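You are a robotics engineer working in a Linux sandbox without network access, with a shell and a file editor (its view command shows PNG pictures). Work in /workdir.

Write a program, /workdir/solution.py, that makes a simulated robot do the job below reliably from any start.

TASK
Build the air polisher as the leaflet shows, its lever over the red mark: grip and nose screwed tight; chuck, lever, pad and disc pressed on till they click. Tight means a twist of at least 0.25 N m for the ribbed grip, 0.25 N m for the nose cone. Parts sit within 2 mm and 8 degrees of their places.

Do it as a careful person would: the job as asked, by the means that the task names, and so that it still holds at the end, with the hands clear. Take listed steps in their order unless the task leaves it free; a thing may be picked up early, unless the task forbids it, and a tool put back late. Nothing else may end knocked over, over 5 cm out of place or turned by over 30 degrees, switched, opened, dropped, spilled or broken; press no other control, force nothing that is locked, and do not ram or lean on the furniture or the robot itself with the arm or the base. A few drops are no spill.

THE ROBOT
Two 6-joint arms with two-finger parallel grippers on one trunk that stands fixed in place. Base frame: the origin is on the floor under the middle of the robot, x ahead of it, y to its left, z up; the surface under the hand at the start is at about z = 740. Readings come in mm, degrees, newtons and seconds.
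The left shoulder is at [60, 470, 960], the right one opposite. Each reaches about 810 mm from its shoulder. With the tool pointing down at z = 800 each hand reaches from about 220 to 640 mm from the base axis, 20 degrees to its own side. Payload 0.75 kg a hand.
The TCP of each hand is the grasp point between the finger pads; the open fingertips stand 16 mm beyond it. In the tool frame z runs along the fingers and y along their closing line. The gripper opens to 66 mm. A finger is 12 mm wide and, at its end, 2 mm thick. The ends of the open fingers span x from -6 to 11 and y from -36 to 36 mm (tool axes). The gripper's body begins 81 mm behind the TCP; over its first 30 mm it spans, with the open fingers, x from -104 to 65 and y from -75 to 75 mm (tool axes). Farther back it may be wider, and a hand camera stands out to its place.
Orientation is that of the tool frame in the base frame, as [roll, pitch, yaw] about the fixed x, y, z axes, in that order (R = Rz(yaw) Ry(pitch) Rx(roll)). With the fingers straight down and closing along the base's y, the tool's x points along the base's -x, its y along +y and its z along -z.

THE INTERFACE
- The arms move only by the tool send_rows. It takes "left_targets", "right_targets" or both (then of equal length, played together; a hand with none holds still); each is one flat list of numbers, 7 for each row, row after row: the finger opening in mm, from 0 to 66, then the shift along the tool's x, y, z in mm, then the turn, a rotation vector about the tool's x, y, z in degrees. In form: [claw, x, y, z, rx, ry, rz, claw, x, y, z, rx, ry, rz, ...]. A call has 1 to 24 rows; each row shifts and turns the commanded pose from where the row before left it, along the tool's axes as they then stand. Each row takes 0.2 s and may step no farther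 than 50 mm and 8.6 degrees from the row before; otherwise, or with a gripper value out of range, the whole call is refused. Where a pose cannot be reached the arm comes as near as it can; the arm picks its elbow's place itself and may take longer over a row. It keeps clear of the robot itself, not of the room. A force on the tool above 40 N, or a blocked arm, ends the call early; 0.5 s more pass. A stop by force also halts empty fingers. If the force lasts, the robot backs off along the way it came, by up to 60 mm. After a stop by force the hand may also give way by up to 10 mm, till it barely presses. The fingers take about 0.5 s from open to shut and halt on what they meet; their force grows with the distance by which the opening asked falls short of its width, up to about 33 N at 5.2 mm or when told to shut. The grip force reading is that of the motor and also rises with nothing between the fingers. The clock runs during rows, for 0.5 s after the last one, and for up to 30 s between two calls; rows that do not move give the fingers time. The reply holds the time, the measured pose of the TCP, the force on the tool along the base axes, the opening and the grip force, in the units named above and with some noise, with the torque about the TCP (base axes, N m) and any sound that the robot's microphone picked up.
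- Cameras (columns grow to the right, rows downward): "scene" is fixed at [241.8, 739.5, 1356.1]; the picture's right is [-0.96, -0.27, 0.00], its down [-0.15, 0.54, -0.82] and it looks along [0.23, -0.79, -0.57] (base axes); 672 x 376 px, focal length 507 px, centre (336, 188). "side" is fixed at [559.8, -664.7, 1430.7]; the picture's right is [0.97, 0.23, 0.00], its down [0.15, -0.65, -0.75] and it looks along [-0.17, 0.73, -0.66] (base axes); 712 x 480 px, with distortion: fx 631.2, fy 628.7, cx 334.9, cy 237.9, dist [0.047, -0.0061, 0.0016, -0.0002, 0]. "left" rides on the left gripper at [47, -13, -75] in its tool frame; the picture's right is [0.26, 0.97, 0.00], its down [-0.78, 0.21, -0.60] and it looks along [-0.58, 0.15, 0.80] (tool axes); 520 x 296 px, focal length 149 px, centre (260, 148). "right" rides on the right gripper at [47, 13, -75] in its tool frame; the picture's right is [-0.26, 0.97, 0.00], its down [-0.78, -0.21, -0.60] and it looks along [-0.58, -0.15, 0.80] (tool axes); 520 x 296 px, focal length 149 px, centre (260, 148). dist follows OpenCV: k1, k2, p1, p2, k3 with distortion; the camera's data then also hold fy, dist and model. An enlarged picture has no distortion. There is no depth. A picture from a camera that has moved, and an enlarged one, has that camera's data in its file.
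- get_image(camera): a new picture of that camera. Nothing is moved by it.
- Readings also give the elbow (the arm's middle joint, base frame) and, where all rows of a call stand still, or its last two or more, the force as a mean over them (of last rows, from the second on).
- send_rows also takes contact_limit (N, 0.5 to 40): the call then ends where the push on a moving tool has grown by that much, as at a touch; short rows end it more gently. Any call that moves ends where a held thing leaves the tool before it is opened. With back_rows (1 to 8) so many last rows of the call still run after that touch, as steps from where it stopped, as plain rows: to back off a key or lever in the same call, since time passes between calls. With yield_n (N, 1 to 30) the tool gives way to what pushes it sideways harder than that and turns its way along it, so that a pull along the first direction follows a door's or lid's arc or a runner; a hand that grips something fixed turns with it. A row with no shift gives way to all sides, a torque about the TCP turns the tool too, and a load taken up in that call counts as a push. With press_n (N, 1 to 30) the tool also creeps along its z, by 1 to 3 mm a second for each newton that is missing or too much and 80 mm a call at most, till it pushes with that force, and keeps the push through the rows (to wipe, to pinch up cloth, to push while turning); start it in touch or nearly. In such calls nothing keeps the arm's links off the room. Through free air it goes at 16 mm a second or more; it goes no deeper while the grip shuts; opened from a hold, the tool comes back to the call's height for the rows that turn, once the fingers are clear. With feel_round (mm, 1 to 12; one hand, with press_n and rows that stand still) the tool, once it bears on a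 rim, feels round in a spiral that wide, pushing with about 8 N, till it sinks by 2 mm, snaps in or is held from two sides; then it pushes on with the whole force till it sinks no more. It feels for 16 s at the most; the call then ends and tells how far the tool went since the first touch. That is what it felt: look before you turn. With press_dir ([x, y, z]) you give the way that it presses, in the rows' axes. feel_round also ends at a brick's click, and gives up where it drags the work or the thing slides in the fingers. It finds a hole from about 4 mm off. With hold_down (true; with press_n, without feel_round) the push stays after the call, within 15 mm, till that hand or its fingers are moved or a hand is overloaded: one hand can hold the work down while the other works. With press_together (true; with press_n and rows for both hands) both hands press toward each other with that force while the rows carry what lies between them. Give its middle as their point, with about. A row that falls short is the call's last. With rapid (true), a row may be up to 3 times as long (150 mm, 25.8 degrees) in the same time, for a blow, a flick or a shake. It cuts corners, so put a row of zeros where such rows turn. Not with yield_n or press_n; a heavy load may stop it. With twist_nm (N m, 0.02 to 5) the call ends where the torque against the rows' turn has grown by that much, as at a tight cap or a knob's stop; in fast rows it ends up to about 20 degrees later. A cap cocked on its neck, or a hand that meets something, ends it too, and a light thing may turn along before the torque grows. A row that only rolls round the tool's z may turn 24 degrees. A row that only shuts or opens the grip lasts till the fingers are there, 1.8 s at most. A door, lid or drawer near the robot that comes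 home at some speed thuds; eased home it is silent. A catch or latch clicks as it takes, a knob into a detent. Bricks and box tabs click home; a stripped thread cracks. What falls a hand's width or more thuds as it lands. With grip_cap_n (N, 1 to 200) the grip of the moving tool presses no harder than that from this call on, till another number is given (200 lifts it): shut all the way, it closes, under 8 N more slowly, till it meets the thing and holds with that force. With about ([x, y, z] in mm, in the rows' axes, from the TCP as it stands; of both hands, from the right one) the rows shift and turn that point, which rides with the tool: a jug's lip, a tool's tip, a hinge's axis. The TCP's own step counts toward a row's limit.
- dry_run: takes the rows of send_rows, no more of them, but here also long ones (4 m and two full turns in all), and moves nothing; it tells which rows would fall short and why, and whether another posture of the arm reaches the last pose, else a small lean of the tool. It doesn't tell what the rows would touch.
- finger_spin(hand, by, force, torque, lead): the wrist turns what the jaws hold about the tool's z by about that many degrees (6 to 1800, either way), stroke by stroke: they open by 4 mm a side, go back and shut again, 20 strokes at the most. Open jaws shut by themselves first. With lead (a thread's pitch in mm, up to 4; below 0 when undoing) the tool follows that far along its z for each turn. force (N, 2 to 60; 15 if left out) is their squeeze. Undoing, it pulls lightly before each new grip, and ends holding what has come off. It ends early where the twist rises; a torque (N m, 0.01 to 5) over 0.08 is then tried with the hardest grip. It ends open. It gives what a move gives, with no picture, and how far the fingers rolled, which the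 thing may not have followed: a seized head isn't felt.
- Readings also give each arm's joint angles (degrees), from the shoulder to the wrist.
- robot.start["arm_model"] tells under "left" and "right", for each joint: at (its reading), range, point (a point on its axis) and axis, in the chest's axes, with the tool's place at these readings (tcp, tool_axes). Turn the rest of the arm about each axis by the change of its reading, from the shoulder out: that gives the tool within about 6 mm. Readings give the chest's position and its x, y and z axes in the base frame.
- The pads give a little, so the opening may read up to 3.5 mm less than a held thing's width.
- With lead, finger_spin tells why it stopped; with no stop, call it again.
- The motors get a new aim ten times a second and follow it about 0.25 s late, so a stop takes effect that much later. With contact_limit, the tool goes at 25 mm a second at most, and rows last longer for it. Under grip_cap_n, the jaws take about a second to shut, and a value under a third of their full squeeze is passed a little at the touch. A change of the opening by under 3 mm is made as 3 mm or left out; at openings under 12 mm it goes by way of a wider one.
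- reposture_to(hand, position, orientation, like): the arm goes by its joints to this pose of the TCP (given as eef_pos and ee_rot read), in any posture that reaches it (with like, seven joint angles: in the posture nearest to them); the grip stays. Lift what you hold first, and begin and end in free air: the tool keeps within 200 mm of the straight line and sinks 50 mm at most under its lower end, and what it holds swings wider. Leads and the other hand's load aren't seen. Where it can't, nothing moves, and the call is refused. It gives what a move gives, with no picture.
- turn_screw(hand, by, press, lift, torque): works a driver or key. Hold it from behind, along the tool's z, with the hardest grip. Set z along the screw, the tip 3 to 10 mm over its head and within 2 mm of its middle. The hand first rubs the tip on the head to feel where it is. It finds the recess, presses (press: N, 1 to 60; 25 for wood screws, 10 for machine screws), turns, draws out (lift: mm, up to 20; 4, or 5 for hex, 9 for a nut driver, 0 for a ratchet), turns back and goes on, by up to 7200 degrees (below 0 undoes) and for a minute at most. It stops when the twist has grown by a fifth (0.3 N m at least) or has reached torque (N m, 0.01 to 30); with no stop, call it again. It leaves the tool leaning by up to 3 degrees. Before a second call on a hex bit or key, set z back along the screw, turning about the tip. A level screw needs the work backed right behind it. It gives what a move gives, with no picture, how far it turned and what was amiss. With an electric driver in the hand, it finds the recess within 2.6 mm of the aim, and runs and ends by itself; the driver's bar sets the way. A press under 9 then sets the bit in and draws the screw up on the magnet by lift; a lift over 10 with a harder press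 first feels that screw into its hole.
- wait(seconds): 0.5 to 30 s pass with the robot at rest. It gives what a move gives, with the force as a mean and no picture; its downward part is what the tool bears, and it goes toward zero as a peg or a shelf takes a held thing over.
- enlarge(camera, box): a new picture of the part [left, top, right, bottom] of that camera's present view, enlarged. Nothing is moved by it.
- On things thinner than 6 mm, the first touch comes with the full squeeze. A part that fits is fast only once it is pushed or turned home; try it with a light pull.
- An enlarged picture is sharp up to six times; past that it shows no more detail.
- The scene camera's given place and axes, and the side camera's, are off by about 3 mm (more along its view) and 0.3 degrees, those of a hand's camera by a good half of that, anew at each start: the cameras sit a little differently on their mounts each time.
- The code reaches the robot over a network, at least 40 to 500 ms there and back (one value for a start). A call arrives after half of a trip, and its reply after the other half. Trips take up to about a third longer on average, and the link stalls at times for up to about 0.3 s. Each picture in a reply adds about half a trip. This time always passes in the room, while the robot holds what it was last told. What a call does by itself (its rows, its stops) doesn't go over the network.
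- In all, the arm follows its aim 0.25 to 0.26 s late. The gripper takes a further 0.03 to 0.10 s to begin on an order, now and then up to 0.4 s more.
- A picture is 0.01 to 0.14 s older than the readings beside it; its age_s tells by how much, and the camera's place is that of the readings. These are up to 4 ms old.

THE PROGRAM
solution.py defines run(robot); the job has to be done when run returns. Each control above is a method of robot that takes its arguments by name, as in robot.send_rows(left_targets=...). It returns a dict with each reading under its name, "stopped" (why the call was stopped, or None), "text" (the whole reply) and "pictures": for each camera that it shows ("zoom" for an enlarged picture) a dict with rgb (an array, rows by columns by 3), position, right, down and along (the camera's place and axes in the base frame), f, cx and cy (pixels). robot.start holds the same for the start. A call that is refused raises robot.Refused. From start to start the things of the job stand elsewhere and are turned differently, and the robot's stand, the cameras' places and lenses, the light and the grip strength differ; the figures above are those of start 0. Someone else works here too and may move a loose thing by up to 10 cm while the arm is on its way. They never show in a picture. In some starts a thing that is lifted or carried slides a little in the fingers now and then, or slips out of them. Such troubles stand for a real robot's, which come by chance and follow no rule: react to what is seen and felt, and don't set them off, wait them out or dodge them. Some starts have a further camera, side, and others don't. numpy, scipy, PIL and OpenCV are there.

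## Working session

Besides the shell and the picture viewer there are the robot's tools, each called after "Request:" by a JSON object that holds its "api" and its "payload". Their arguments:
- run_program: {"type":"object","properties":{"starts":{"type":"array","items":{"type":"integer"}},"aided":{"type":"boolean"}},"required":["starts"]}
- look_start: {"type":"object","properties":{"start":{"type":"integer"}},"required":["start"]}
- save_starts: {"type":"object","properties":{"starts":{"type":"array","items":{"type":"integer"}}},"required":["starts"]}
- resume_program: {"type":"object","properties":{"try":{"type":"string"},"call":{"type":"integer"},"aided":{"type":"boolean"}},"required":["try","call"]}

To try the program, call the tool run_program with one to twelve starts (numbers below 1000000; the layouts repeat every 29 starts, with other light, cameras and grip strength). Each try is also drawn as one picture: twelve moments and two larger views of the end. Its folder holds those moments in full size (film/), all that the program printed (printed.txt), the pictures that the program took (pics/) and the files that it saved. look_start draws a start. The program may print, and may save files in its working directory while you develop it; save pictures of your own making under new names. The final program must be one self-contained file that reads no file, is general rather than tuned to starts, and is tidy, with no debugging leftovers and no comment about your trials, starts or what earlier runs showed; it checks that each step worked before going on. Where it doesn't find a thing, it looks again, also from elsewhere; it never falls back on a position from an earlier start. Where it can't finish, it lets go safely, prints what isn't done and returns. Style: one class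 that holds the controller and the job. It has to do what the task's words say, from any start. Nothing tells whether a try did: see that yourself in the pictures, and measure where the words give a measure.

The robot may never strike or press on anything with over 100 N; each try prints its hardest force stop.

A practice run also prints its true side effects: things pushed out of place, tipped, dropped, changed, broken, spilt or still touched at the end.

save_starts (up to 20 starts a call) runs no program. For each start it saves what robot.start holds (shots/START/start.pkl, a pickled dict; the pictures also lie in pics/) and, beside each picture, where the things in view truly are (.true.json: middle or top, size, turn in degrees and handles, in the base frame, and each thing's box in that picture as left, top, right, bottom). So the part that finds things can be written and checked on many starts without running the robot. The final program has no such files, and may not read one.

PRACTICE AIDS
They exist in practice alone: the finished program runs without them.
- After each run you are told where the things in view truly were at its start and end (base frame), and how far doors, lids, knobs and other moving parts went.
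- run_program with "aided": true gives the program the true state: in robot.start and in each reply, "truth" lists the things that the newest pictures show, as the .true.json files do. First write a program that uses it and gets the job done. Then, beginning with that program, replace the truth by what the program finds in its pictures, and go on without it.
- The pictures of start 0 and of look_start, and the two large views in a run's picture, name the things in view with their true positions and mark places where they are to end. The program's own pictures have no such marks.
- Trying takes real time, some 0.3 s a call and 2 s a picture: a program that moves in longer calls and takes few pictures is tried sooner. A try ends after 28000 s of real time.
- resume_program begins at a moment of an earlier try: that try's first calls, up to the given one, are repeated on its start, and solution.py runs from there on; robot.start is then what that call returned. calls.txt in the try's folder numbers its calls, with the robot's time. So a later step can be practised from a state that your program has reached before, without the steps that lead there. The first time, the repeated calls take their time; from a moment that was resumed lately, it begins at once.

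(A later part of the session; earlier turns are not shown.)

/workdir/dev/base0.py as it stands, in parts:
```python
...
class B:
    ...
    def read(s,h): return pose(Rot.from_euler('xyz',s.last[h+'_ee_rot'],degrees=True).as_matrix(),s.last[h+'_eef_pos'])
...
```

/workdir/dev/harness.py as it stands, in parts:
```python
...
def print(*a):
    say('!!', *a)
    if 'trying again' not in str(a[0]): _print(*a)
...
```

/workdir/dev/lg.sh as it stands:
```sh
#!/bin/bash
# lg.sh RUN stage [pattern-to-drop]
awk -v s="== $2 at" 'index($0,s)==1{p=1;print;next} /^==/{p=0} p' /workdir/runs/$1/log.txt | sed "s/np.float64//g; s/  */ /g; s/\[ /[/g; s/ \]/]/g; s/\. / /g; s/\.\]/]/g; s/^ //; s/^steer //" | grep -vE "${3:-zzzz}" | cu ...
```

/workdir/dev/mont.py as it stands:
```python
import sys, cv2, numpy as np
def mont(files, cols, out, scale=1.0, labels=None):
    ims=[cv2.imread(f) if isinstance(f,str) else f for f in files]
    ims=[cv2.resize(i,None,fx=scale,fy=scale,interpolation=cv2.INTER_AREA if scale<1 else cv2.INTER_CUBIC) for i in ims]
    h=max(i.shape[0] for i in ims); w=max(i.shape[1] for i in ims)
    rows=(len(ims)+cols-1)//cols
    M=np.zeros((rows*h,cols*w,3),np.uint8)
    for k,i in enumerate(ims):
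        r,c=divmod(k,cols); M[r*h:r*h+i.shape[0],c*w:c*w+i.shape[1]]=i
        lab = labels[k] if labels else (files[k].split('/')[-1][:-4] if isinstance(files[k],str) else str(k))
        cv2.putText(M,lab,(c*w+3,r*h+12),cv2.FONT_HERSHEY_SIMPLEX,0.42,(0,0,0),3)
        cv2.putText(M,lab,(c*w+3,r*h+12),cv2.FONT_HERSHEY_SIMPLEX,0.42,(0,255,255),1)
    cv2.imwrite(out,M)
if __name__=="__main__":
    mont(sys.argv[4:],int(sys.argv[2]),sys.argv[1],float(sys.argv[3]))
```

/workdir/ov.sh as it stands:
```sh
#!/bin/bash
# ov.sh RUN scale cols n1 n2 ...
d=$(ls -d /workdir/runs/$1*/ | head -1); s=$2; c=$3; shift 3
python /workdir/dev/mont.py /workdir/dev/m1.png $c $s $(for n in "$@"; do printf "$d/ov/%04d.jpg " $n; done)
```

View /workdir/dev/m1.png

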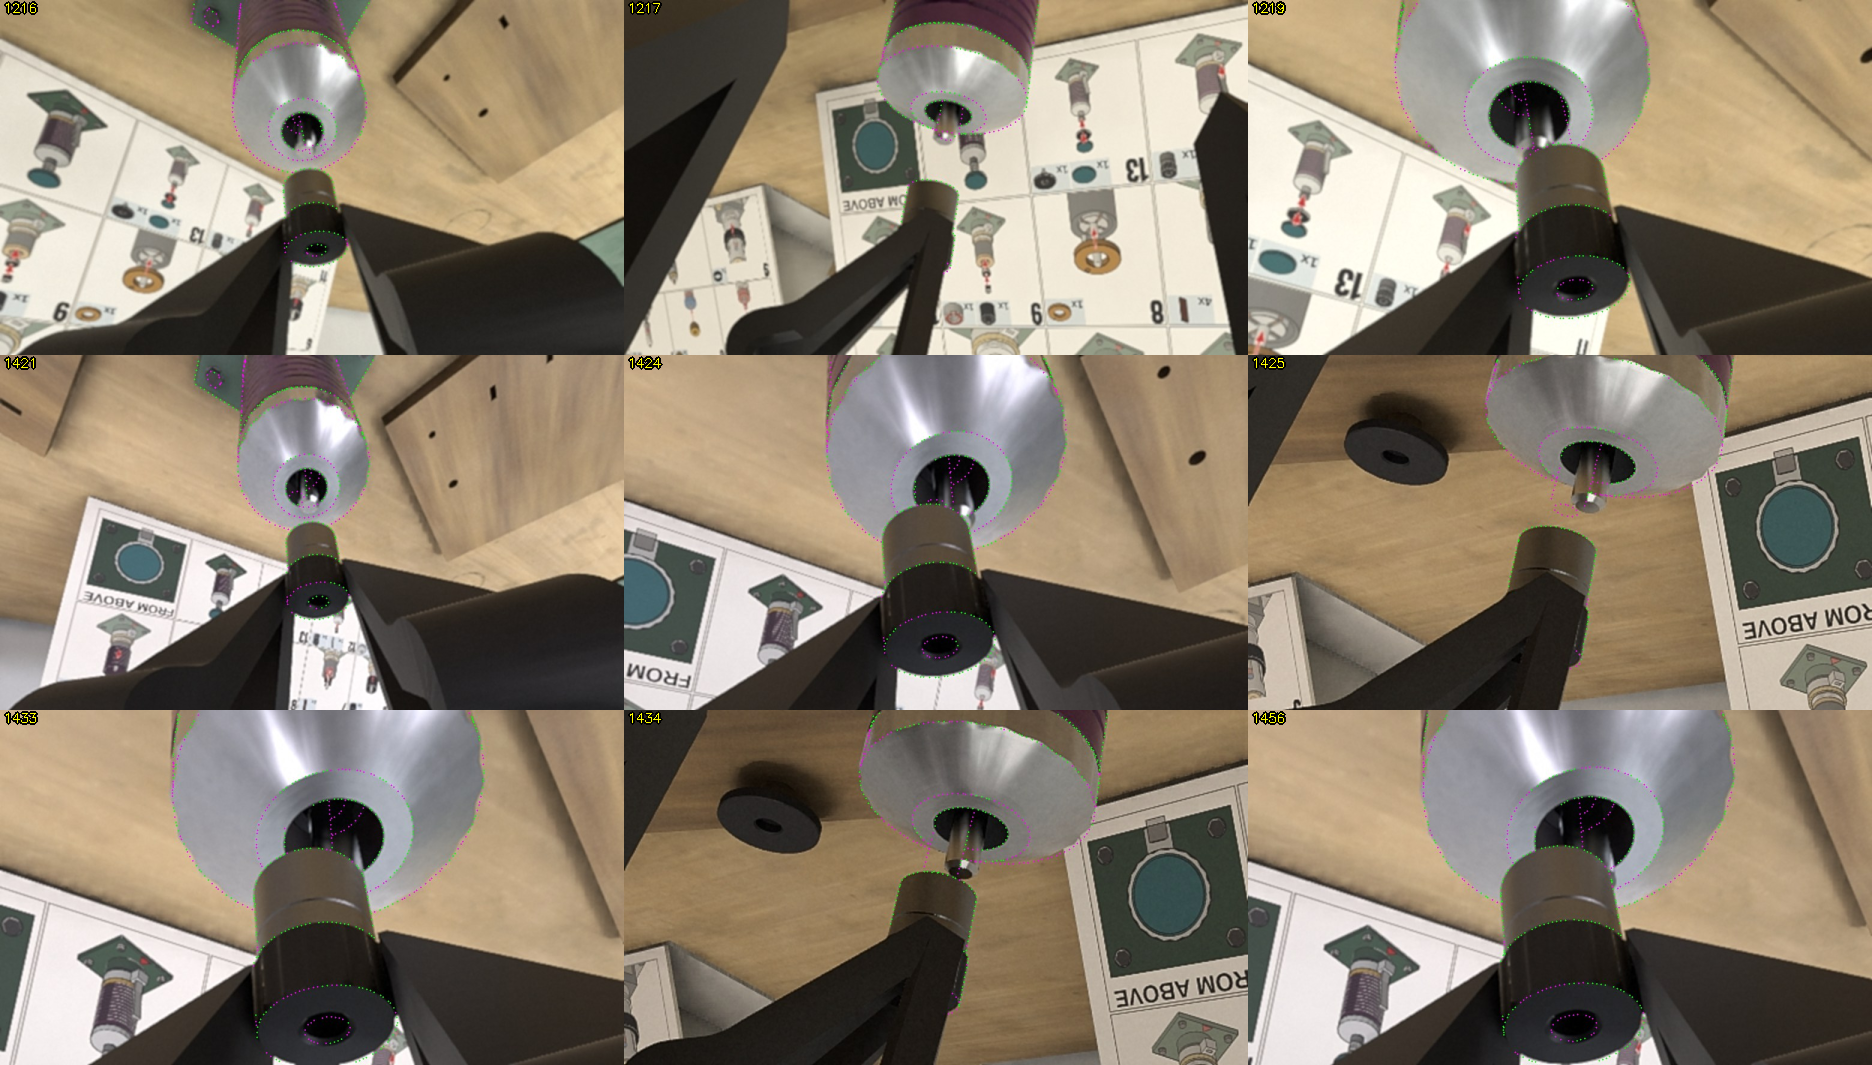

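```bash
cd /workdir; cat > dev/att.py <<'E'
import sys,re,collections
rows=collections.OrderedDict()
for run in sys.argv[1:]:
    stage=None; n=0; cur=[]
    L=open('/workdir/runs/%s/log.txt'%run).read().split('\n')
    calls={}
    last=None
    for l in L:
        m=re.match(r'== (.*) at call (\d+)',l)
        if m:
            if last: calls[last[0]]=int(m[2])-last[1]
            last=(m[1],int(m[2])); stage=m[1]; rows.setdefault(stage,{}).setdefault(run,[])
        elif l.startswith('   enter'): rows[stage][run].append(0)
        elif l.startswith('   in'): rows[stage][run].append(None)
        elif stage and 'settle' in l and rows[stage][run] and rows[stage][run][-1] is not None: rows[stage][run][-1]+=1
    for k in rows:
        if run in rows[k]: rows[k][run]='%3d:'%calls.get(k,0)+','.join(str((x+1)//2) for x in rows[k][run] if x is not None)
for k,v in rows.items(): print(k[:13].ljust(13),*[str(v.get(r,''))[:13].ljust(13) for r in sys.argv[1:]])
E
python dev/att.py 040_start{30,32,33,34,37,40,41,43}; python dev/att.py 033_start{0,2,6,9,13,16}
```

```text
survey         12:           12:           12:           12:           12:           12:           12:           12:         
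tail           38:1          36:1          38:1          39:1          45:1         126:1          33:1          33:1        
lower bearing  34:1          46:2          34:1          32:1          33:1          34:1          40:1          35:1        
ring           46:1          31:1          43:1          38:1          41:1          46:1          42:1          46:1        
pin            43:1          42:1          37:1          44:2          44:1          45:1          40:1          35:1        
lower plate    52:1,1       183:3,4,3      60:1,1        66:2,1        44:1,1        56:1,1        51:1,1        50:1,1      
rotor          48:1          49:1          47:1          44:1          40:1          54:1          42:1          43:1        
cylinder      684:1,1,13,12  59:1,1        53:1,1        53:1,1        51:1,1        55:1,1        51:1,1        78:1,1      
turn vane 1     7:            7:            7:           22:           25:           24:           22:            7:         
vane 1         39:1          42:1          40:1          45:1          43:1          41:1          35:1          39:1        
turn vane 2    35:           30:           38:           34:           30:           35:           35:           37:         
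vane 2         36:1          40:1          53:2          36:1          52:2          38:1          36:1          38:1        
turn vane 3    36:           33:           35:           34:           35:           41:           33:           34:         
vane 3         35:1          39:1          54:3          39:1          57:3          38:1          41:1          35:1        
turn vane 4    37:           41:           31:           35:           33:           39:           32:           44:         
vane 4         37:1          43:1          36:1          38:1          41:1          37:1          35:1          37:1        
upper plate    46:1          59:2          41:1          45:1          48:1          48:1          44:1          45:1        
upper bearing  54:1,1        58:1,1        60:1,1        51:1,1        46:1,1        58:1,2        72:1,1        50:1,1      
spacer         60:3          34:1          59:3          62:3          44:1          36:1          35:1          37:1        
grip          174:1         165:1         156:1         200:5         174:1         194:3         187:2         157:1        
nose          214:2,1       205:1         173:1,1       200:1,1       201:1,1       199:1,1       218:1,1       177:1,2      
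lever          94:2          48:2          44:1          52:2          53:2         143:10         61:3          63:3        
chuck          66:1          52:2          77:1          53:2          51:2         2043:12,12,13 1617:12,12,13  79:1        
pad            72:2          56:1          67:2          57:1          58:1                                      56:1        
disc           40:1          34:1          42:1          41:1          40:1                                      44:2        
withdraw        0:            0:            0:            0:            0:            0:            0:            0:         
survey         12:           12:           12:           12:           12:           12:         
tail           34:1          49:2          49:2          46:1         100:1          37:1        
lower bearing  36:1          42:2          41:2          36:1          33:1          32:1        
ring           60:1          44:1          49:2          67:1          45:1          48:1        
pin            41:1          44:1          40:1          44:1          45:1          50:2        
lower plate    51:1,1        72:1,1       102:2,1        60:1,1        64:1,2        46:1,1      
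rotor          39:1          44:1          39:1          44:1          78:3          53:2        
cylinder       98:5,1        60:1,1        51:1,1        61:1,1       378:1,4,1,8,1  62:1,1      
turn vane 1    24:           22:           25:           22:            7:           26:         
vane 1         41:1          40:1          37:1          92:1          42:1          36:1        
turn vane 2    34:           36:           35:                         36:           34:         
vane 2         36:1          39:1          41:1                        40:1          39:1        
turn vane 3    38:           37:           31:                         39:           34:         
vane 3         31:1          36:1          41:1                        48:1          37:1        
turn vane 4    36:           31:           33:                         37:           36:         
vane 4         40:1          41:1          33:1                        39:1          42:1        
upper plate    97:1          51:1          41:1                        47:1          43:1        
upper bearing  48:1,1        46:1,1        69:3,1                      61:2,1        58:2,1      
spacer         41:1          46:2          44:2                        34:1          48:1        
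grip          171:1         169:1         159:1                       200:1         159:1        
nose          214:1,1       206:1,1       228:1,1                     234:1         195:1,1      
lever          40:1          38:1          37:1                        70:2          41:1        
chuck          62:1          44:1          45:1                        63:1          47:1        
pad           121:4,2        96:3          74:1                        55:1         362:3,1      
disc           36:1          49:2          35:1                        70:1          38:1        
withdraw        0:            0:            0:            0:            0:            0:         
```

```bash
cd /workdir; dev/lg.sh 040_start30 cylinder '^settle|^#[0-9]+ [lr] ' 150 | head -110
```

```text
== cylinder at call 273, time 446, real 583
hold left cost 1.3 lean 25 az -40 world-lean 25 at [0 0 30] spot [2.5 0 7] room 20 1s
travel #276 l [506 250 839] off [-1 1 4] q [25 24 104 5 27 -12]
fit left board+7 #277L n=189 0.31 
refit cylinder #277L n=148 0.44 
fit left board+7 #279L n=99 0.34 
refit cylinder #279L n=292 0.50 
grip #288 l 0.0 47.3
#289 stopped in row 10 (left hand): the held thing left the tool; the commanded pose is now the measured one
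!! cylinder: stopped in row 10 (left hand): the held thing left the tool; the commanded pose is now the measured one; trying again
grip #293 l 16.0 16.1
grip #295 l 66.0 66.0
SEEK cylinder [510 247 800]
travel #296 r [300 -210 980] off [1 1 1] q [57 -10 120 -20 52 57]
travel #297 l [435 284 923] off [0 0 -2] q [27 2 120 -2 30 -1]
travel #299 r [391 57 923] off [0 -0 0] q [57 38 62 3 50 -1]
refit left board+22 #300L n=666 0.43 
refit left board+22 #301R n=443 0.54 
fit cylinder #300L n=90 0.42 
fit cylinder #301R n=87 0.52 
fit cylinder #300L n=91 0.41 
fit cylinder #301R n=88 0.55 
fit cylinder #300L n=90 0.44 
fit cylinder #301R n=87 0.54 
fit cylinder #300L n=90 0.38 
fit cylinder #301R n=86 0.50 
fit cylinder #300L n=91 0.35 
fit cylinder #301R n=86 0.52 
fit cylinder #300L n=108 0.16 X 0.21
fit cylinder #301R n=89 0.36 
fit cylinder #300L n=110 0.17 X 0.19
fit cylinder #301R n=91 0.35 
fit cylinder #300L n=64 0.27 
fit cylinder #301R n=118 0.06 X 0.09
fit cylinder #300L n=65 0.27 
fit cylinder #301R n=118 0.07 X 0.07
fit cylinder #300L n=108 0.18 X 0.21
fit cylinder #301R n=91 0.34 
fit cylinder #300L n=108 0.06 X 0.14
fit cylinder #301R n=62 0.25 X 0.20
fit cylinder #300L n=104 0.06 X 0.17
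fit cylinder #301R n=66 0.23 X 0.21
fit cylinder #300L n=113 0.06 X 0.11
fit cylinder #301R n=94 0.37 
fit cylinder #300L n=101 0.14 X 0.18
fit cylinder #301R n=94 0.36 
fit cylinder #300L n=118 0.08 X 0.14
fit cylinder #301R n=67 0.10 X 0.11
fit cylinder #300L n=59 0.01 X 0.04
fit cylinder #301R n=84 0.27 
fit cylinder #300L n=101 0.00 X 0.01
fit cylinder #301R n=104 0.32 
fit cylinder #300L n=90 0.02 X 0.02
fit cylinder #301R n=94 0.25 
fit cylinder #300L n=109 0.07 X 0.19
fit cylinder #301R n=112 0.18 X 0.23
fit cylinder #300L n=103 0.03 X 0.18
fit cylinder #301R n=105 0.24 
guess cylinder #302L n=245 0.39 #303R n=202 0.53 0 [134] at [498 253 776] tilt 1 yaw 26
guess cylinder #302L n=246 0.39 #303R n=203 0.52 0 [134] at [498 253 776] tilt 1 yaw 26
guess cylinder #303R n=229 0.60 #302L n=285 0.42 0 [180] at [499 252 776] tilt 0 yaw 14
guess cylinder #302L n=260 0.42 #303R n=203 0.59 0 [157] at [499 253 776] tilt 0 yaw 11
guess cylinder #302L n=267 0.42 #303R n=214 0.59 19 [158, 127, 118, 129, 97, 157, 149, 148, 149, 127, 148, 147, 147, 148, 150, 134, 144, 164, 158, 167
guess cylinder #304L n=263 0.38 #305R n=210 0.55 0 [143] at [499 252 776] tilt 0 yaw -20
guess cylinder #304L n=286 0.40 #305R n=224 0.56 0 [161] at [499 252 776] tilt 0 yaw -20
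guess cylinder #305R n=200 0.56 #304L n=246 0.36 0 [133] at [499 253 776] tilt 1 yaw -10
guess cylinder #304L n=255 0.41 #305R n=197 0.51 0 [136] at [499 252 776] tilt 1 yaw 12
guess cylinder #304L n=280 0.40 #305R n=223 0.57 19 [154, 155, 152, 122, 129, 152, 97, 152, 149, 148, 148, 123, 147, 148, 148, 149, 150, 132, 146, 163
guess cylinder #306L n=236 0.38 #307R n=205 0.42 0 [110] at [499 253 776] tilt 2 yaw 54
guess cylinder #306L n=236 0.38 #307R n=206 0.42 0 [110] at [499 253 776] tilt 2 yaw 55
guess cylinder #307R n=206 0.54 #306L n=244 0.38 0 [135] at [499 253 776] tilt 0 yaw 48
guess cylinder #306L n=237 0.37 #307R n=204 0.45 0 [113] at [499 252 776] tilt 2 yaw 45
guess cylinder #306L n=290 0.40 #307R n=230 0.57 15 [135, 134, 107, 128, 127, 121, 117, 122, 122, 121, 122, 121, 119, 122, 138, 169, 152, 159, 156, 12
guess cylinder #308L n=164 0.01 #309R n=187 0.14 0 [-25] at [535 320 771] tilt 58 yaw 59
guess cylinder #308L n=164 0.01 #309R n=187 0.14 0 [-25] at [535 320 771] tilt 58 yaw 59
guess cylinder #310L n=169 0.01 #311R n=208 0.19 0 [-15] at [524 290 788] tilt 60 yaw 53
guess cylinder #310L n=250 0.00 #311R n=212 0.25 0 [-14] at [520 287 791] tilt 61 yaw 57
guess cylinder #311R n=217 0.28 #310L n=254 0.00 0 [-10] at [516 281 795] tilt 60 yaw 52
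guess cylinder #310L n=254 0.00 #311R n=217 0.27 0 [-10] at [515 280 796] tilt 59 yaw 51
guess cylinder #312L n=228 0.45 #313R n=212 0.59 3 [-2, 14, 136, 160, -53] at [500 252 777] tilt 1 yaw 12
guess cylinder #312L n=207 0.44 #313R n=189 0.58 4 [133, 134, 134, 135, 140] at [501 251 776] tilt 1 yaw 11
guess cylinder #313R n=194 0.60 #312L n=200 0.41 0 [140] at [499 252 776] tilt 0 yaw 12
guess cylinder #312L n=204 0.43 #313R n=184 0.56 0 [134] at [499 253 776] tilt 1 yaw 12
guess cylinder #312L n=229 0.45 #313R n=212 0.60 19 [153, 131, 126, 97, 88, 76, 128, 124, 126, 125, 123, 124, 125, 126, 124, 132, 133, 148, 162, 164] 
guess cylinder #314L n=282 0.06 #315R n=230 0.01 0 [-58] at [510 247 800] tilt 2 yaw 8
guess cylinder #314L n=255 0.38 #315R n=203 0.59 0 [147] at [501 251 776] tilt 0 yaw 12
guess cylinder #315R n=196 0.58 #314L n=240 0.41 0 [147] at [499 253 776] tilt 0 yaw 12
guess cylinder #314L n=257 0.40 #315R n=193 0.48 0 [128] at [499 253 776] tilt 2 yaw 12
guess cylinder #314L n=256 0.39 #315R n=194 0.52 19 [133, 123, 123, 106, 102, 115, 108, 105, 105, 104, 104, 105, 104, 105, 105, 107, 115, 126, 126, 13
travel #317 r [300 -210 980] off [0 1 1] q [57 -10 120 -20 52 57]
FOUND [499.1 252.6 776.3] tilt 0 63s
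hold left cost 2.8 lean 25 az -60 world-lean 25 at [0 0 30] spot [2.5 0 7] room 20 1s
travel #318 l [499 253 840] off [-1 -0 -1] q [18 28 97 29 45 -80]
refit cylinder #319L n=179 0.40 
refit cylinder #321L n=349 0.44 
grip #332 l 0.0 47.3
travel #334 r [420 -100 949] off [-1 -0 -0] q [45 16 95 3 40 -1]
travel #336 l [494 -3 961] off [1 2 -7] q [46 48 39 4 70 -17]
refit pin+6 #337L n=324 0.41 
refit pin+6 #338R n=213 0.62 
refit cylinder #337L n=235 0.38 #338R n=134 0.73 
guess cylinder #337L n=235 0.41 #338R n=131 0.72 1 [132, 136, 135, 128, 122, 123, 120, 121, 116, 113, 112, 112, 112, 110, 113, 116, 117, 120, 123, 130
SLID [0.51 0.11 2.63] [-9.37 0.54 -19.8]
!! cylinder: the cylinder has turned in the jaws; trying again
travel #342 l [494 -2 963] off [-2 3 -1] q [43 52 29 14 79 -41]
refit pin+6 #343L n=361 0.48 
refit pin+6 #344R n=214 0.63 
refit cylinder #343L n=227 0.42 #344R n=160 0.67 
refit pin+6 #346L n=43 0.42 
refit pin+6 #347R n=32 0.64 
```

```bash
cd /workdir; dev/lg.sh 040_start30 cylinder '^settle|^fit|^guess.*at \[(49|5)' 130 | sed -n '48,100p'; ./ov.sh 040_start30 0.6 3 337 338 344 346 347 356 357 372 373
```

```text
SLID [0.51 0.11 2.63] [-9.37 0.54 -19.8]
!! cylinder: the cylinder has turned in the jaws; trying again
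travel #342 l [494 -2 963] off [-2 3 -1] q [43 52 29 14 79 -41]
refit pin+6 #343L n=361 0.48 
refit pin+6 #344R n=214 0.63 
refit cylinder #343L n=227 0.42 #344R n=160 0.67 
refit pin+6 #346L n=43 0.42 
refit pin+6 #347R n=32 0.64 
refit cylinder #346L n=367 0.42 #347R n=241 0.74 
enter pin
#348 l [-1 0.3 9] -> [0.6 -0.8 0.4] F [-3.5, 3.0, -2.4]
#349 l [0.6 -0.8 8.6] -> [-0.5 0.4 0.2] F [5.8, -5.6, 0.0]
#350 l [-0.5 0.4 8.7] -> [1.8 -1.3 7.2] F [2.1, -2.3, 0.8]
refit pin+6 #351L n=285 0.53 
refit pin+6 #352R n=293 0.61 
refit cylinder #351L n=184 0.51 #352R n=97 0.87 
#353 l [1.1 -0.8 26.5] -> [-0.3 1.5 0.7] F [5.2, -5.2, -1.1]
#354 l [-0.3 1.5 0.7] -> [0.5 0.9 1] F [1.7, -1.5, -1.7]
#355 l [0.5 0.9 1] -> [0.4 -0.1 1.1] F [2.9, -2.2, 0.1]
#356 l [0.9 -0.5 6.9] -> [1.6 -1.3 5.8] F [3.6, -2.7, -0.2]
#357 l [1.6 -1.3 5.8] -> [0.9 -0.4 3.6] F [3.8, -3.7, -0.6]
#358 l [0.9 -0.4 3.6] -> [-0.4 0.9 -1.4] F [5.6, -4.7, -0.4]
refit pin+6 #359L n=59 0.13 ('kept0', [-1, -3]) X
refit pin+6 #360R n=126 0.55 
refit cylinder #359L n=349 0.39 #360R n=277 0.59 
in [0.13 0.34 -4.52]
enter rotor
#361 l [-2.1 0.3 1.2] -> [-0.2 0.4 0.5] F [-7.3, 5.9, -3.8]
#362 l [-0.2 0.4 0.5] -> [0.8 -0.5 4.3] F [-8.0, 7.8, -3.7]
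#363 l [0.8 -0.5 4.3] -> [1.4 -1.1 5.8] F [-1.5, 2.1, -2.2]
#364 l [1.4 -1.1 5.8] -> [0.9 -1.9 5] F [9.2, -7.1, 5.7]
#365 l [0.9 -1.9 5] -> [1.6 -2.5 5] F [6.2, -5.5, 6.5]
#366 l [1.6 -2.5 5] -> [1 -2.2 4.9] F [6.6, -6.5, 5.6]
#367 l [1 -2.2 4.9] -> [0.1 -1.2 4.7] F [8.2, -6.8, 6.6]
#368 l [0.1 -1.2 4.7] -> [1.2 -2 4.6] F [7.3, -7.0, 9.6]
#369 l [1.9 -2.6 10.4] -> [2.1 -1.6 10.2] F [7.2, -6.7, 10.4]
#370 l [2.1 -1.6 10.2] -> [2.5 -1.9 10.1] F [6.6, -5.2, 10.3]
#371 l [2.5 -1.9 10.1] -> [2 -2.7 9.9] F [3.6, -0.9, 10.3]
#372 l [2 -2.7 9.9] -> [1.7 -2 9.4] F [6.8, -6.1, 13.8]
refit pin+6 #373L n=170 0.61 
refit pin+6 #374R n=250 0.59 
refit cylinder #373L n=274 0.44 #374R n=170 0.68 
#375 l [-2.7 -1.2 4.6] -> [1.2 -4.1 4.5] F [-6.0, 6.1, 6.7]
#376 l [1.2 -4.1 4.5] -> [-1.5 0.8 -9.4] F [-8.3, 6.6, -1.9]
!! cylinder: something holds the left hand back; trying again
travel #380 l [493 -2 963] off [0 3 1] q [43 51 31 15 78 -43]
refit pin+6 #381L n=324 0.44 
refit pin+6 #382R n=218 0.59 
refit cylinder #381L n=226 0.44 #382R n=152 0.70 
refit pin+6 #384L n=35 0.27 ('WIDE', [0, 2]) 
refit pin+6 #385R n=37 0.61 
refit cylinder #384L n=379 0.43 #385R n=224 0.75 
enter pin[ WARN:0@0.025] global loadsave.cpp:275 findDecoder imread_('/workdir/runs/040_start30//ov/0356.jpg'): can't open/read file: check file path/integrity
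[ WARN:0@0.025] global loadsave.cpp:275 findDecoder imread_('/workdir/runs/040_start30//ov/0357.jpg'): can't open/read file: check file path/integrity
[ WARN:0@0.025] global loadsave.cpp:275 findDecoder imread_('/workdir/runs/040_start30//ov/0372.jpg'): can't open/read file: check file path/integrity
Traceback (most recent call last):
  File "/workdir/dev/mont.py", line 15, in <module>
    mont(sys.argv[4:],int(sys.argv[2]),sys.argv[1],float(sys.argv[3]))
    ~~~~^^^^^^^^^^^^^^^^^^^^^^^^^^^^^^^^^^^^^^^^^^^^^^^^^^^^^^^^^^^^^^
  File "/workdir/dev/mont.py", line 4, in mont
    ims=[cv2.resize(i,None,fx=scale,fy=scale,interpolation=cv2.INTER_AREA if scale<1 else cv2.INTER_CUBIC) for i in ims]
         ~~~~~~~~~~^^^^^^^^^^^^^^^^^^^^^^^^^^^^^^^^^^^^^^^^^^^^^^^^^^^^^^^^^^^^^^^^^^^^^^^^^^^^^^^^^^^^^^^
cv2.error: OpenCV(4.12.0) /io/opencv/modules/imgproc/src/resize.cpp:4208: error: (-215:Assertion failed) !ssize.empty() in function 'resize'
```

```bash
cd /workdir; ./ov.sh 040_start30 0.6 3 343 344 346 347 359 360 373 374 385
```

```text
(no output)
```

View /workdir/dev/m1.png

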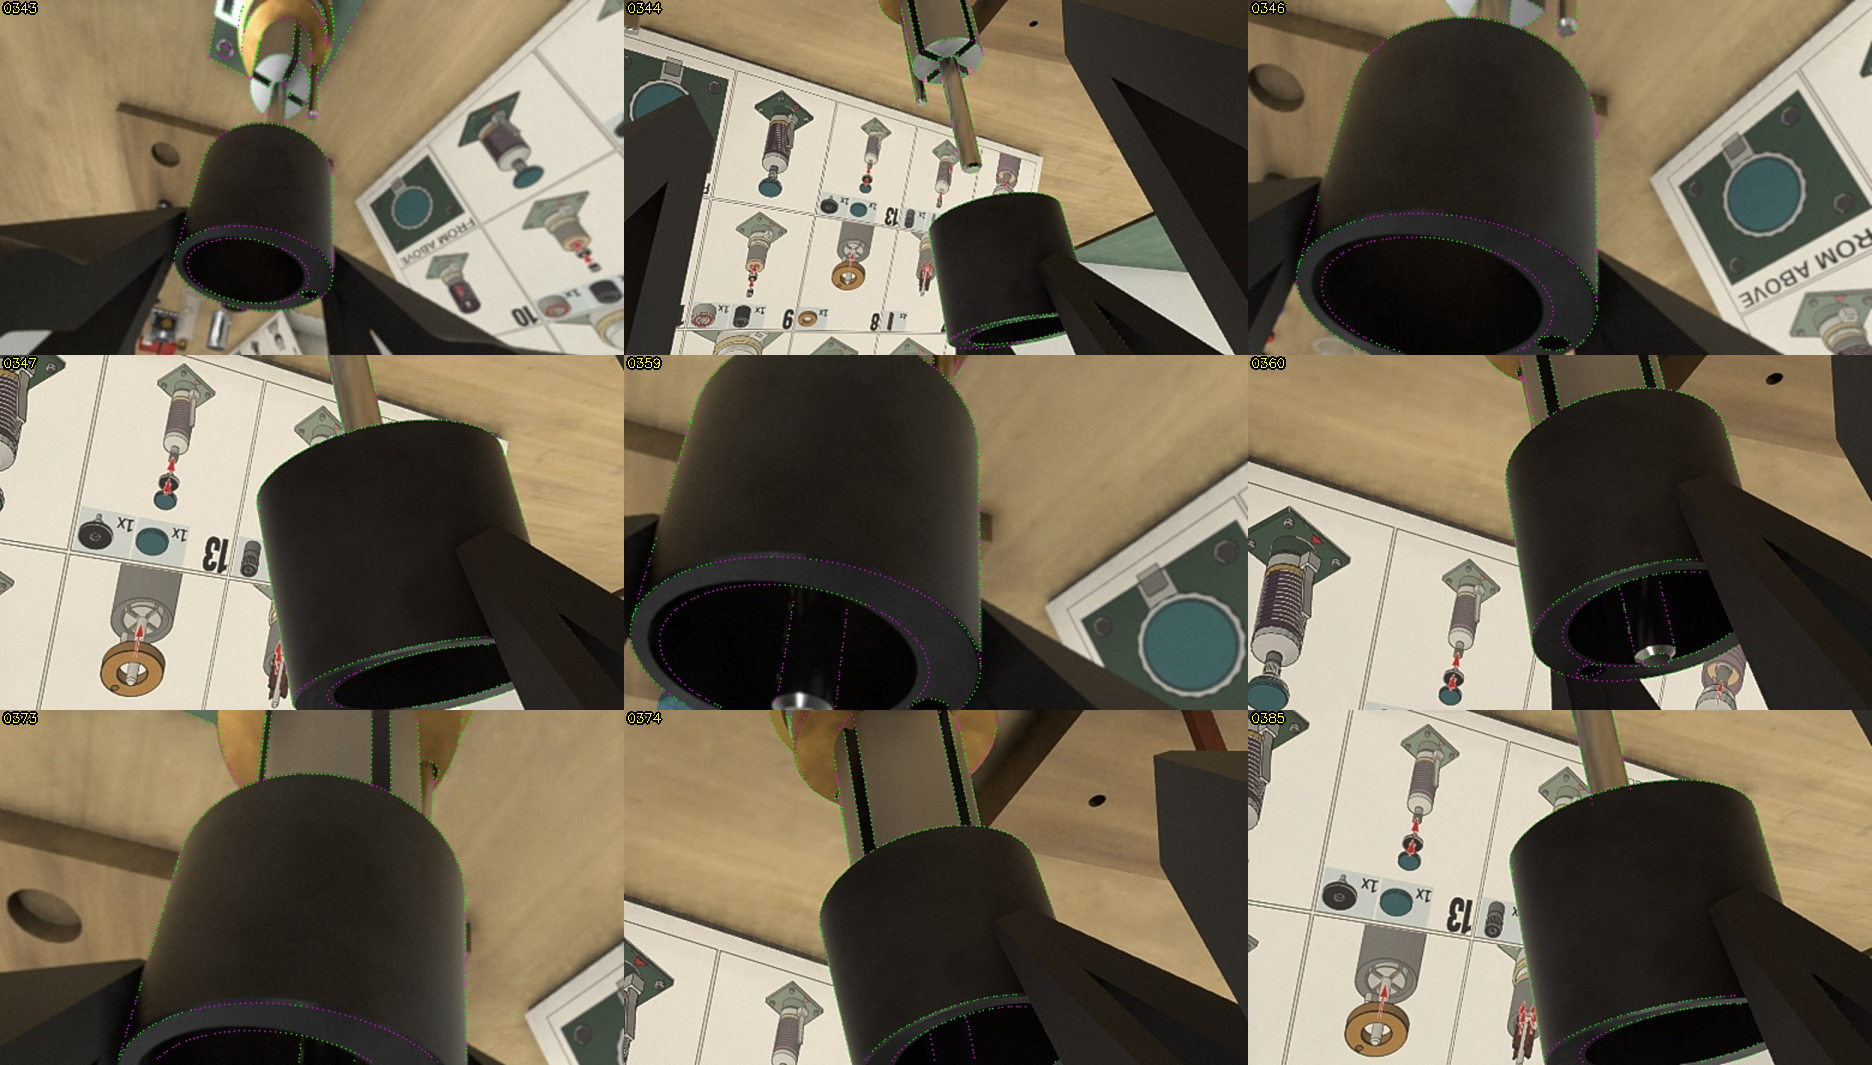

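```bash
cd /workdir; dev/lg.sh 040_start30 cylinder '^settle|^fit|^guess.*at \[(49|5)' 110 | sed -n '100,150p'; dev/lg.sh 040_start30 cylinder '^settle|^fit|^guess|^#|^refit' 130 | sed -n '18,70p'
```

```text
enter pin
#386 l [-0.1 2.4 9] -> [-0.5 -1.2 2.6] F [-4.3, 4.9, -2.9]
#387 l [-0.5 -1.2 6.4] -> [-0.8 -0.5 -1.2] F [2.0, -3.0, -1.0]
#388 l [-0.8 -0.5 9] -> [0.2 -0.7 4.2] F [3.9, -3.4, -0.9]
#389 l [0.2 -0.7 4.8] -> [-0.7 -0.3 -1] F [0.8, 0.6, -1.5]
#390 l [-0.7 -0.3 8.3] -> [-0.6 -0.7 -0.7] F [4.8, -3.9, -0.4]
#391 l [-0.6 -0.7 9] -> [-0.3 -1.2 3.8] F [3.2, -3.2, -0.3]
#392 l [-0.3 -1.2 5.2] -> [-0.2 0.2 0.3] F [2.7, -2.5, 0.4]
refit pin+6 #393L n=77 0.41 
refit pin+6 #394R n=165 0.51 
refit cylinder #393L n=334 0.41 #394R n=284 0.60 
#395 l [-0.2 0.9 2.1] -> [0.8 0.5 -1.1] F [2.7, -1.0, -1.2]
#396 l [0.8 0.5 -1.1] -> [0.5 0.4 -1.4] F [-2.0, 1.0, -1.6]
#397 l [-0.1 1 -6.4] -> [-1.1 0.6 -0.4] F [-7.1, 7.7, -4.5]
#398 l [-0.6 0 4.6] -> [-0.6 0.8 -0.8] F [4.3, -3.9, -0.5]
#399 l [-0.6 0.8 -0.8] -> [-0.1 0.3 -0.9] F [0.7, -0.5, -0.9]
#400 l [0.5 -0.4 4.9] -> [0.2 -0.5 2.9] F [4.1, -4.1, 0.1]
#401 l [0.2 -0.5 2.9] -> [0.9 -1.3 2.5] F [8.5, -9.0, 4.4]
#402 l [-0.5 0.1 -10.7] -> [0 -0.4 3.7] F [-9.6, 9.5, -2.9]
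#403 l [0.6 -1 8.7] -> [1.7 -1.6 8.9] F [-1.0, 1.5, -0.8]
#404 l [1.7 -1.6 8.9] -> [0.3 0.2 0.1] F [3.7, -4.4, 0.3]
refit pin+6 #405L n=62 0.40 
refit pin+6 #406R n=171 0.55 
refit cylinder #405L n=293 0.40 #406R n=271 0.63 
#407 l [0.6 0.2 2.4] -> [0.4 1.1 -2.5] F [4.5, -5.3, -0.1]
#408 l [-0.2 1.6 -7.5] -> [0.3 0.2 2.8] F [-9.1, 7.9, -3.0]
#409 l [0.8 -0.4 7.8] -> [1.1 -0.5 4.3] F [3.6, -3.1, -0.4]
#410 l [1.1 -0.5 4.3] -> [0.5 0.3 1.2] F [3.5, -2.6, 0.5]
#411 l [1.1 -0.4 7] -> [1 -1.3 2.1] F [8.1, -7.4, 4.4]
#412 l [1 -1.3 2.1] -> [-0.2 -0.8 2.4] F [8.2, -8.4, 4.2]
#413 l [-1.6 0.6 -10.8] -> [-0 -0.9 3.3] F [-8.7, 8.9, -3.4]
#414 l [0.5 -1.4 8.3] -> [-0.4 -0.5 2.1] F [3.6, -3.5, -1.3]
refit pin+6 #415L n=81 0.34 
refit pin+6 #416R n=181 0.60 
refit cylinder #415L n=294 0.42 #416R n=250 0.65 
#417 l [0.1 1.4 4.4] -> [0.9 1.6 -1.2] F [4.1, -3.9, 0.2]
#418 l [0.4 2.1 -6.2] -> [-0.3 0.2 -2.3] F [-5.1, 5.2, -2.6]
#419 l [0.2 -0.3 2.7] -> [0.2 -0.4 2.8] F [-2.5, 3.9, -2.1]
#420 l [0.2 -0.4 2.8] -> [0.4 -0.3 2.6] F [2.4, -2.6, -0.1]
#421 l [0.4 -0.3 2.6] -> [0.2 -0.4 1.8] F [3.8, -3.1, 0.0]
#422 l [0.2 -0.4 1.8] -> [0.3 -0.4 1.5] F [4.1, -3.2, -1.2]
#423 l [0.9 -1 7.3] -> [1.2 -0.9 2.8] F [6.6, -5.6, 1.5]
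#424 l [1.2 -0.9 2.8] -> [0.1 -0.4 2.8] F [7.7, -7.7, 1.8]
#425 l [-1.3 1 -10.4] -> [-0.7 0.6 -0.1] F [-8.0, 6.5, -3.0]
#426 l [-0.2 0 4.9] -> [0.8 -0.5 5.2] F [-3.5, 3.9, -1.0]
#427 l [0.8 -0.5 5.2] -> [-0.5 0.5 -0.2] F [4.9, -3.5, -0.5]
refit pin+6 #428L n=72 0.39 
refit pin+6 #429R n=158 0.60 
refit cylinder #428L n=287 0.40 #429R n=276 0.62 
#430 l [-0.5 -0.4 2] -> [-0.3 -0.4 -3] F [7.4, -7.2, 3.1]
#431 l [-0.9 0.1 -8] -> [0.4 -0.3 1.8] F [-8.9, 8.3, -3.4]
travel #336 l [494 -3 961] off [1 2 -7] q [46 48 39 4 70 -17]
SLID [0.51 0.11 2.63] [-9.37 0.54 -19.8]
!! cylinder: the cylinder has turned in the jaws; trying again
travel #342 l [494 -2 963] off [-2 3 -1] q [43 52 29 14 79 -41]
enter pin
in [0.13 0.34 -4.52]
enter rotor
!! cylinder: something holds the left hand back; trying again
travel #380 l [493 -2 963] off [0 3 1] q [43 51 31 15 78 -43]
enter pin
!! cylinder: the cylinder does not go onto the pin; trying again
travel #540 l [320 0 792] off [1 -0 0] q [60 38 89 3 34 -13]
grip #543 l 63.3 63.1
grip #545 l 66.0 66.0
SEEK cylinder [323 2 764]
travel #546 r [300 -210 980] off [0 -1 -1] q [57 -10 120 -20 52 57]
travel #548 l [273 93 923] off [2 0 -1] q [61 5 117 -3 30 1]
travel #549 r [226 -173 923] off [0 2 1] q [60 -12 136 3 26 -1]
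travel #560 r [300 -210 980] off [-1 -1 -1] q [57 -10 120 -20 52 57]
FOUND [323.3 4.5 760.7] tilt 0 54s
hold right cost 1.0 lean 25 az 50 world-lean 25 at [0 0 30] spot [2.5 0 7] room 20 2s
travel #561 l [301 214 980] off [-0 -1 1] q [57 -10 120 -25 54 58]
travel #562 r [323 4 824] off [1 -1 -3] q [60 33 92 4 28 -6]
grip #574 r 0.0 47.3
travel #577 r [489 -8 961] off [-2 -1 -3] q [46 43 47 4 64 -4]
travel #578 l [417 91 949] off [-0 -1 3] q [47 17 93 -3 42 0]
SLID [1.2 0.14 -0.66] [6.78 -1.41 13.47]
enter pin
!! cylinder: the cylinder does not go onto the pin; trying again
travel #715 r [489 -6 960] off [-0 -1 -6] q [44 51 30 11 79 -22]
enter pin
!! cylinder: the cylinder does not go onto the pin; trying again
travel #865 r [494 -3 960] off [-5 -6 9] q [44 52 26 10 82 -22]
enter pin
!! cylinder: something holds the right hand back; trying again
travel #883 r [320 0 788] off [4 0 -1] q [63 39 88 -9 34 28]
grip #886 r 63.3 63.1
grip #888 r 66.0 66.0
SEEK cylinder [322 -2 763]
travel #889 l [300 210 980] off [0 0 -1] q [58 -9 120 -25 54 58]
travel #890 r [280 -77 923] off [0 1 -1] q [60 7 113 2 30 -0]
travel #891 l [212 197 923] off [0 -0 -0] q [62 -17 140 -3 28 1]
travel #904 l [300 210 980] off [-3 -1 -1] q [59 -9 120 -25 54 59]
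FOUND [322.9 -2 760.7] tilt 1 50s
hold left cost 1.1 lean 25 az -50 world-lean 25 at [0 0 30] spot [2.5 0 7] room 20 2s
travel #905 r [301 -212 980] off [1 -2 -2] q [56 -10 121 -19 52 56]
travel #906 l [323 -1 824] off [2 2 -3] q [62 33 93 -8 29 11]
grip #916 l 0.0 47.3
travel #919 l [493 -3 962] off [-1 -1 -2] q [48 48 38 -2 71 -3]
travel #920 r [419 -100 949] off [-1 -1 4] q [45 15 95 3 40 -2]
enter pin
in [-0.49 0.44 -3.17]
enter rotor
```

```bash
cd /workdir; ls runs/040_start30/ov | grep jpg | awk -F. '$1>575 && $1<935' | tr '\n' ' ' | sed 's/.jpg//g'; ./ov.sh 040_start30 0.6 3 405 406 429; dev/lg.sh 040_start30 cylinder '^settle|^fit|^guess' 110 | awk '/travel #578/{p=1} p' | head -60
```

```text
0579 0580 0582 0583 0590 0591 0601 0602 0610 0611 0626 0627 0634 0635 0643 0644 0651 0652 0661 0662 0671 0672 0678 0679 0693 0694 0700 0701 0710 0711 0716 0717 0719 0720 0725 0726 0744 0745 0753 0754 0761 0762 0769 0770 0782 0783 0794 0795 0804 0805 0816 0817 0829 0830 0837 0838 0847 0848 0860 0861 0866 0867 0869 0870 0875 0876 0892 0893 0894 0895 0896 0897 0898 0899 0900 0901 0902 0903 0907 0909 0921 0922 0924 0925 0932 0933 travel #578 l [417 91 949] off [-0 -1 3] q [47 17 93 -3 42 0]
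refit pin+6 #579R n=344 0.44 
refit pin+6 #580L n=202 0.44 
refit cylinder #579R n=250 0.50 #580L n=120 0.65 
SLID [1.2 0.14 -0.66] [6.78 -1.41 13.47]
refit pin+6 #582R n=4 0.25 ('kept0', [0, 0]) X
refit pin+6 #583L n=31 0.41 
refit cylinder #582R n=404 0.50 #583L n=214 0.56 
enter pin
#584 r [0 0.9 9] -> [0.4 0.5 2.3] F [4.3, 3.9, 0.2]
#585 r [0.4 0.5 6.7] -> [0 0.6 1.9] F [3.4, 4.3, 0.3]
#586 r [0 0.6 6.2] -> [-1 -0.2 -2.8] F [5.6, 5.6, -0.7]
#587 r [-1 -0.2 9] -> [-0.2 0.6 0.6] F [4.7, 3.7, 0.7]
#588 r [-0.2 0.6 8.4] -> [0.1 1.6 0.4] F [4.3, 4.5, 0.3]
#589 r [0.1 1.6 6.1] -> [-0.5 -0.4 -1] F [5.8, 4.9, -0.6]
refit pin+6 #590R n=66 0.46 
refit pin+6 #591L n=157 0.53 
refit cylinder #590R n=352 0.49 #591L n=234 0.39 
#592 r [-0.3 -0.2 -0] -> [-0.9 -1.3 -0.1] F [-0.1, 0.4, -2.3]
#593 r [-0.9 -1.3 -0.1] -> [-0.5 0.3 0.1] F [-2.0, -2.8, -2.1]
#594 r [-0.5 0.3 0.1] -> [-0.2 0.3 0.2] F [-3.8, -4.4, -2.2]
#595 r [0.5 0.9 6] -> [2.3 2.2 3.1] F [8.0, 7.5, 5.4]
#596 r [2.3 2.2 3.1] -> [1.3 1.5 3.4] F [7.8, 6.8, 4.5]
#597 r [-0.2 0 -9.8] -> [-0.2 0.7 1.5] F [-9.2, -9.1, -3.1]
#598 r [0.3 1.3 6.5] -> [-1.1 -0.3 -4] F [5.6, 5.5, 0.3]
#599 r [-1.7 -0.8 -9] -> [0.4 1.3 2.8] F [-9.6, -9.1, -3.7]
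#600 r [0.9 1.9 7.8] -> [-0.2 -0.1 -1.3] F [5.6, 5.8, -0.6]
refit pin+6 #601R n=57 0.39 
refit pin+6 #602L n=167 0.52 
refit cylinder #601R n=306 0.52 #602L n=232 0.38 
#603 r [0.9 0.5 0.3] -> [0.6 -0.2 2.7] F [-8.4, -7.4, -4.4]
#604 r [0.6 -0.2 2.7] -> [-1.6 1.5 -0.4] F [5.6, 5.6, -0.2]
#605 r [-1.6 1.5 -0.4] -> [0.2 -1 -1.2] F [-7.3, -5.9, -4.2]
#606 r [0.2 -1 -1.2] -> [0.3 0.2 1.2] F [-8.5, -7.5, -5.1]
#607 r [1 0.8 7] -> [1.3 1.5 3.8] F [3.9, 4.1, -0.3]
#608 r [1.3 1.5 3.8] -> [1.2 1.4 3.2] F [7.9, 7.2, 5.8]
#609 r [-0.3 -0.1 -10] -> [0.5 1 -3.5] F [-6.4, -6.0, -3.2]
refit pin+6 #610R n=59 0.56 
refit pin+6 #611L n=172 0.51 
refit cylinder #610R n=300 0.51 #611L n=199 0.41 
#612 r [2.1 3.1 3.9] -> [-0.6 0.2 -1.6] F [6.2, 5.0, -1.4]
#613 r [-1.2 -0.3 -6.6] -> [-0.4 0.9 -2.4] F [-7.3, -7.9, -4.0]
#614 r [0.1 1.5 2.6] -> [0.8 -0.8 -0.8] F [6.1, 6.8, -0.8]
#615 r [0.8 -0.8 -0.8] -> [0.2 -0.6 -1.4] F [3.0, 4.4, -2.0]
#616 r [-0.3 -1.2 -6.4] -> [0.3 0.4 -1.3] F [-7.9, -7.7, -4.0]
#617 r [0.9 1 3.7] -> [1.2 1.2 3.3] F [5.0, 5.4, -1.5]
#618 r [1.2 1.2 3.3] -> [-0.1 0.1 -1.9] F [8.3, 9.2, 3.9]
#619 r [-0.1 0.1 -1.9] -> [-0.3 -0.1 -1.9] F [6.6, 7.2, 2.0]
#620 r [0.3 0.6 3.9] -> [1 1.1 3.9] F [8.0, 6.3, 3.5]
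#621 r [1 1.1 3.9] -> [1.6 1.6 3.8] F [8.6, 8.0, 4.7]
#622 r [0.1 0.2 -9.4] -> [-0.3 0.1 -1.2] F [-9.1, -7.8, -3.8]
#623 r [0.3 0.6 3.8] -> [-1.4 -1.2 -4.2] F [7.8, 6.4, -0.3]
#624 r [-2 -1.8 -9.2] -> [-0.8 -0.2 -0.2] F [-8.1, -9.0, -4.0]
#625 r [-0.2 0.4 4.8] -> [-0.7 -0.4 -1.4] F [5.9, 5.1, -0.8]
refit pin+6 #626R n=58 0.32 
refit pin+6 #627L n=161 0.53 
refit cylinder #626R n=308 0.53 #627L n=234 0.39 
#628 r [0.2 -0.4 -0.2] -> [-1.1 -1.1 -0.1] F [1.2, 0.2, -1.7]
#629 r [-1.1 -1.1 -0.1] -> [0.1 -0.3 0.1] F [2.8, 2.2, -0.4]
#630 r [0.7 0.4 5.9] -> [1.4 1.7 3.3] F [8.8, 7.3, 6.6]
```

```bash
cd /workdir; ./ov.sh 040_start30 0.9 2 405 406 601 602 924 925
```

```text
(no output)
```

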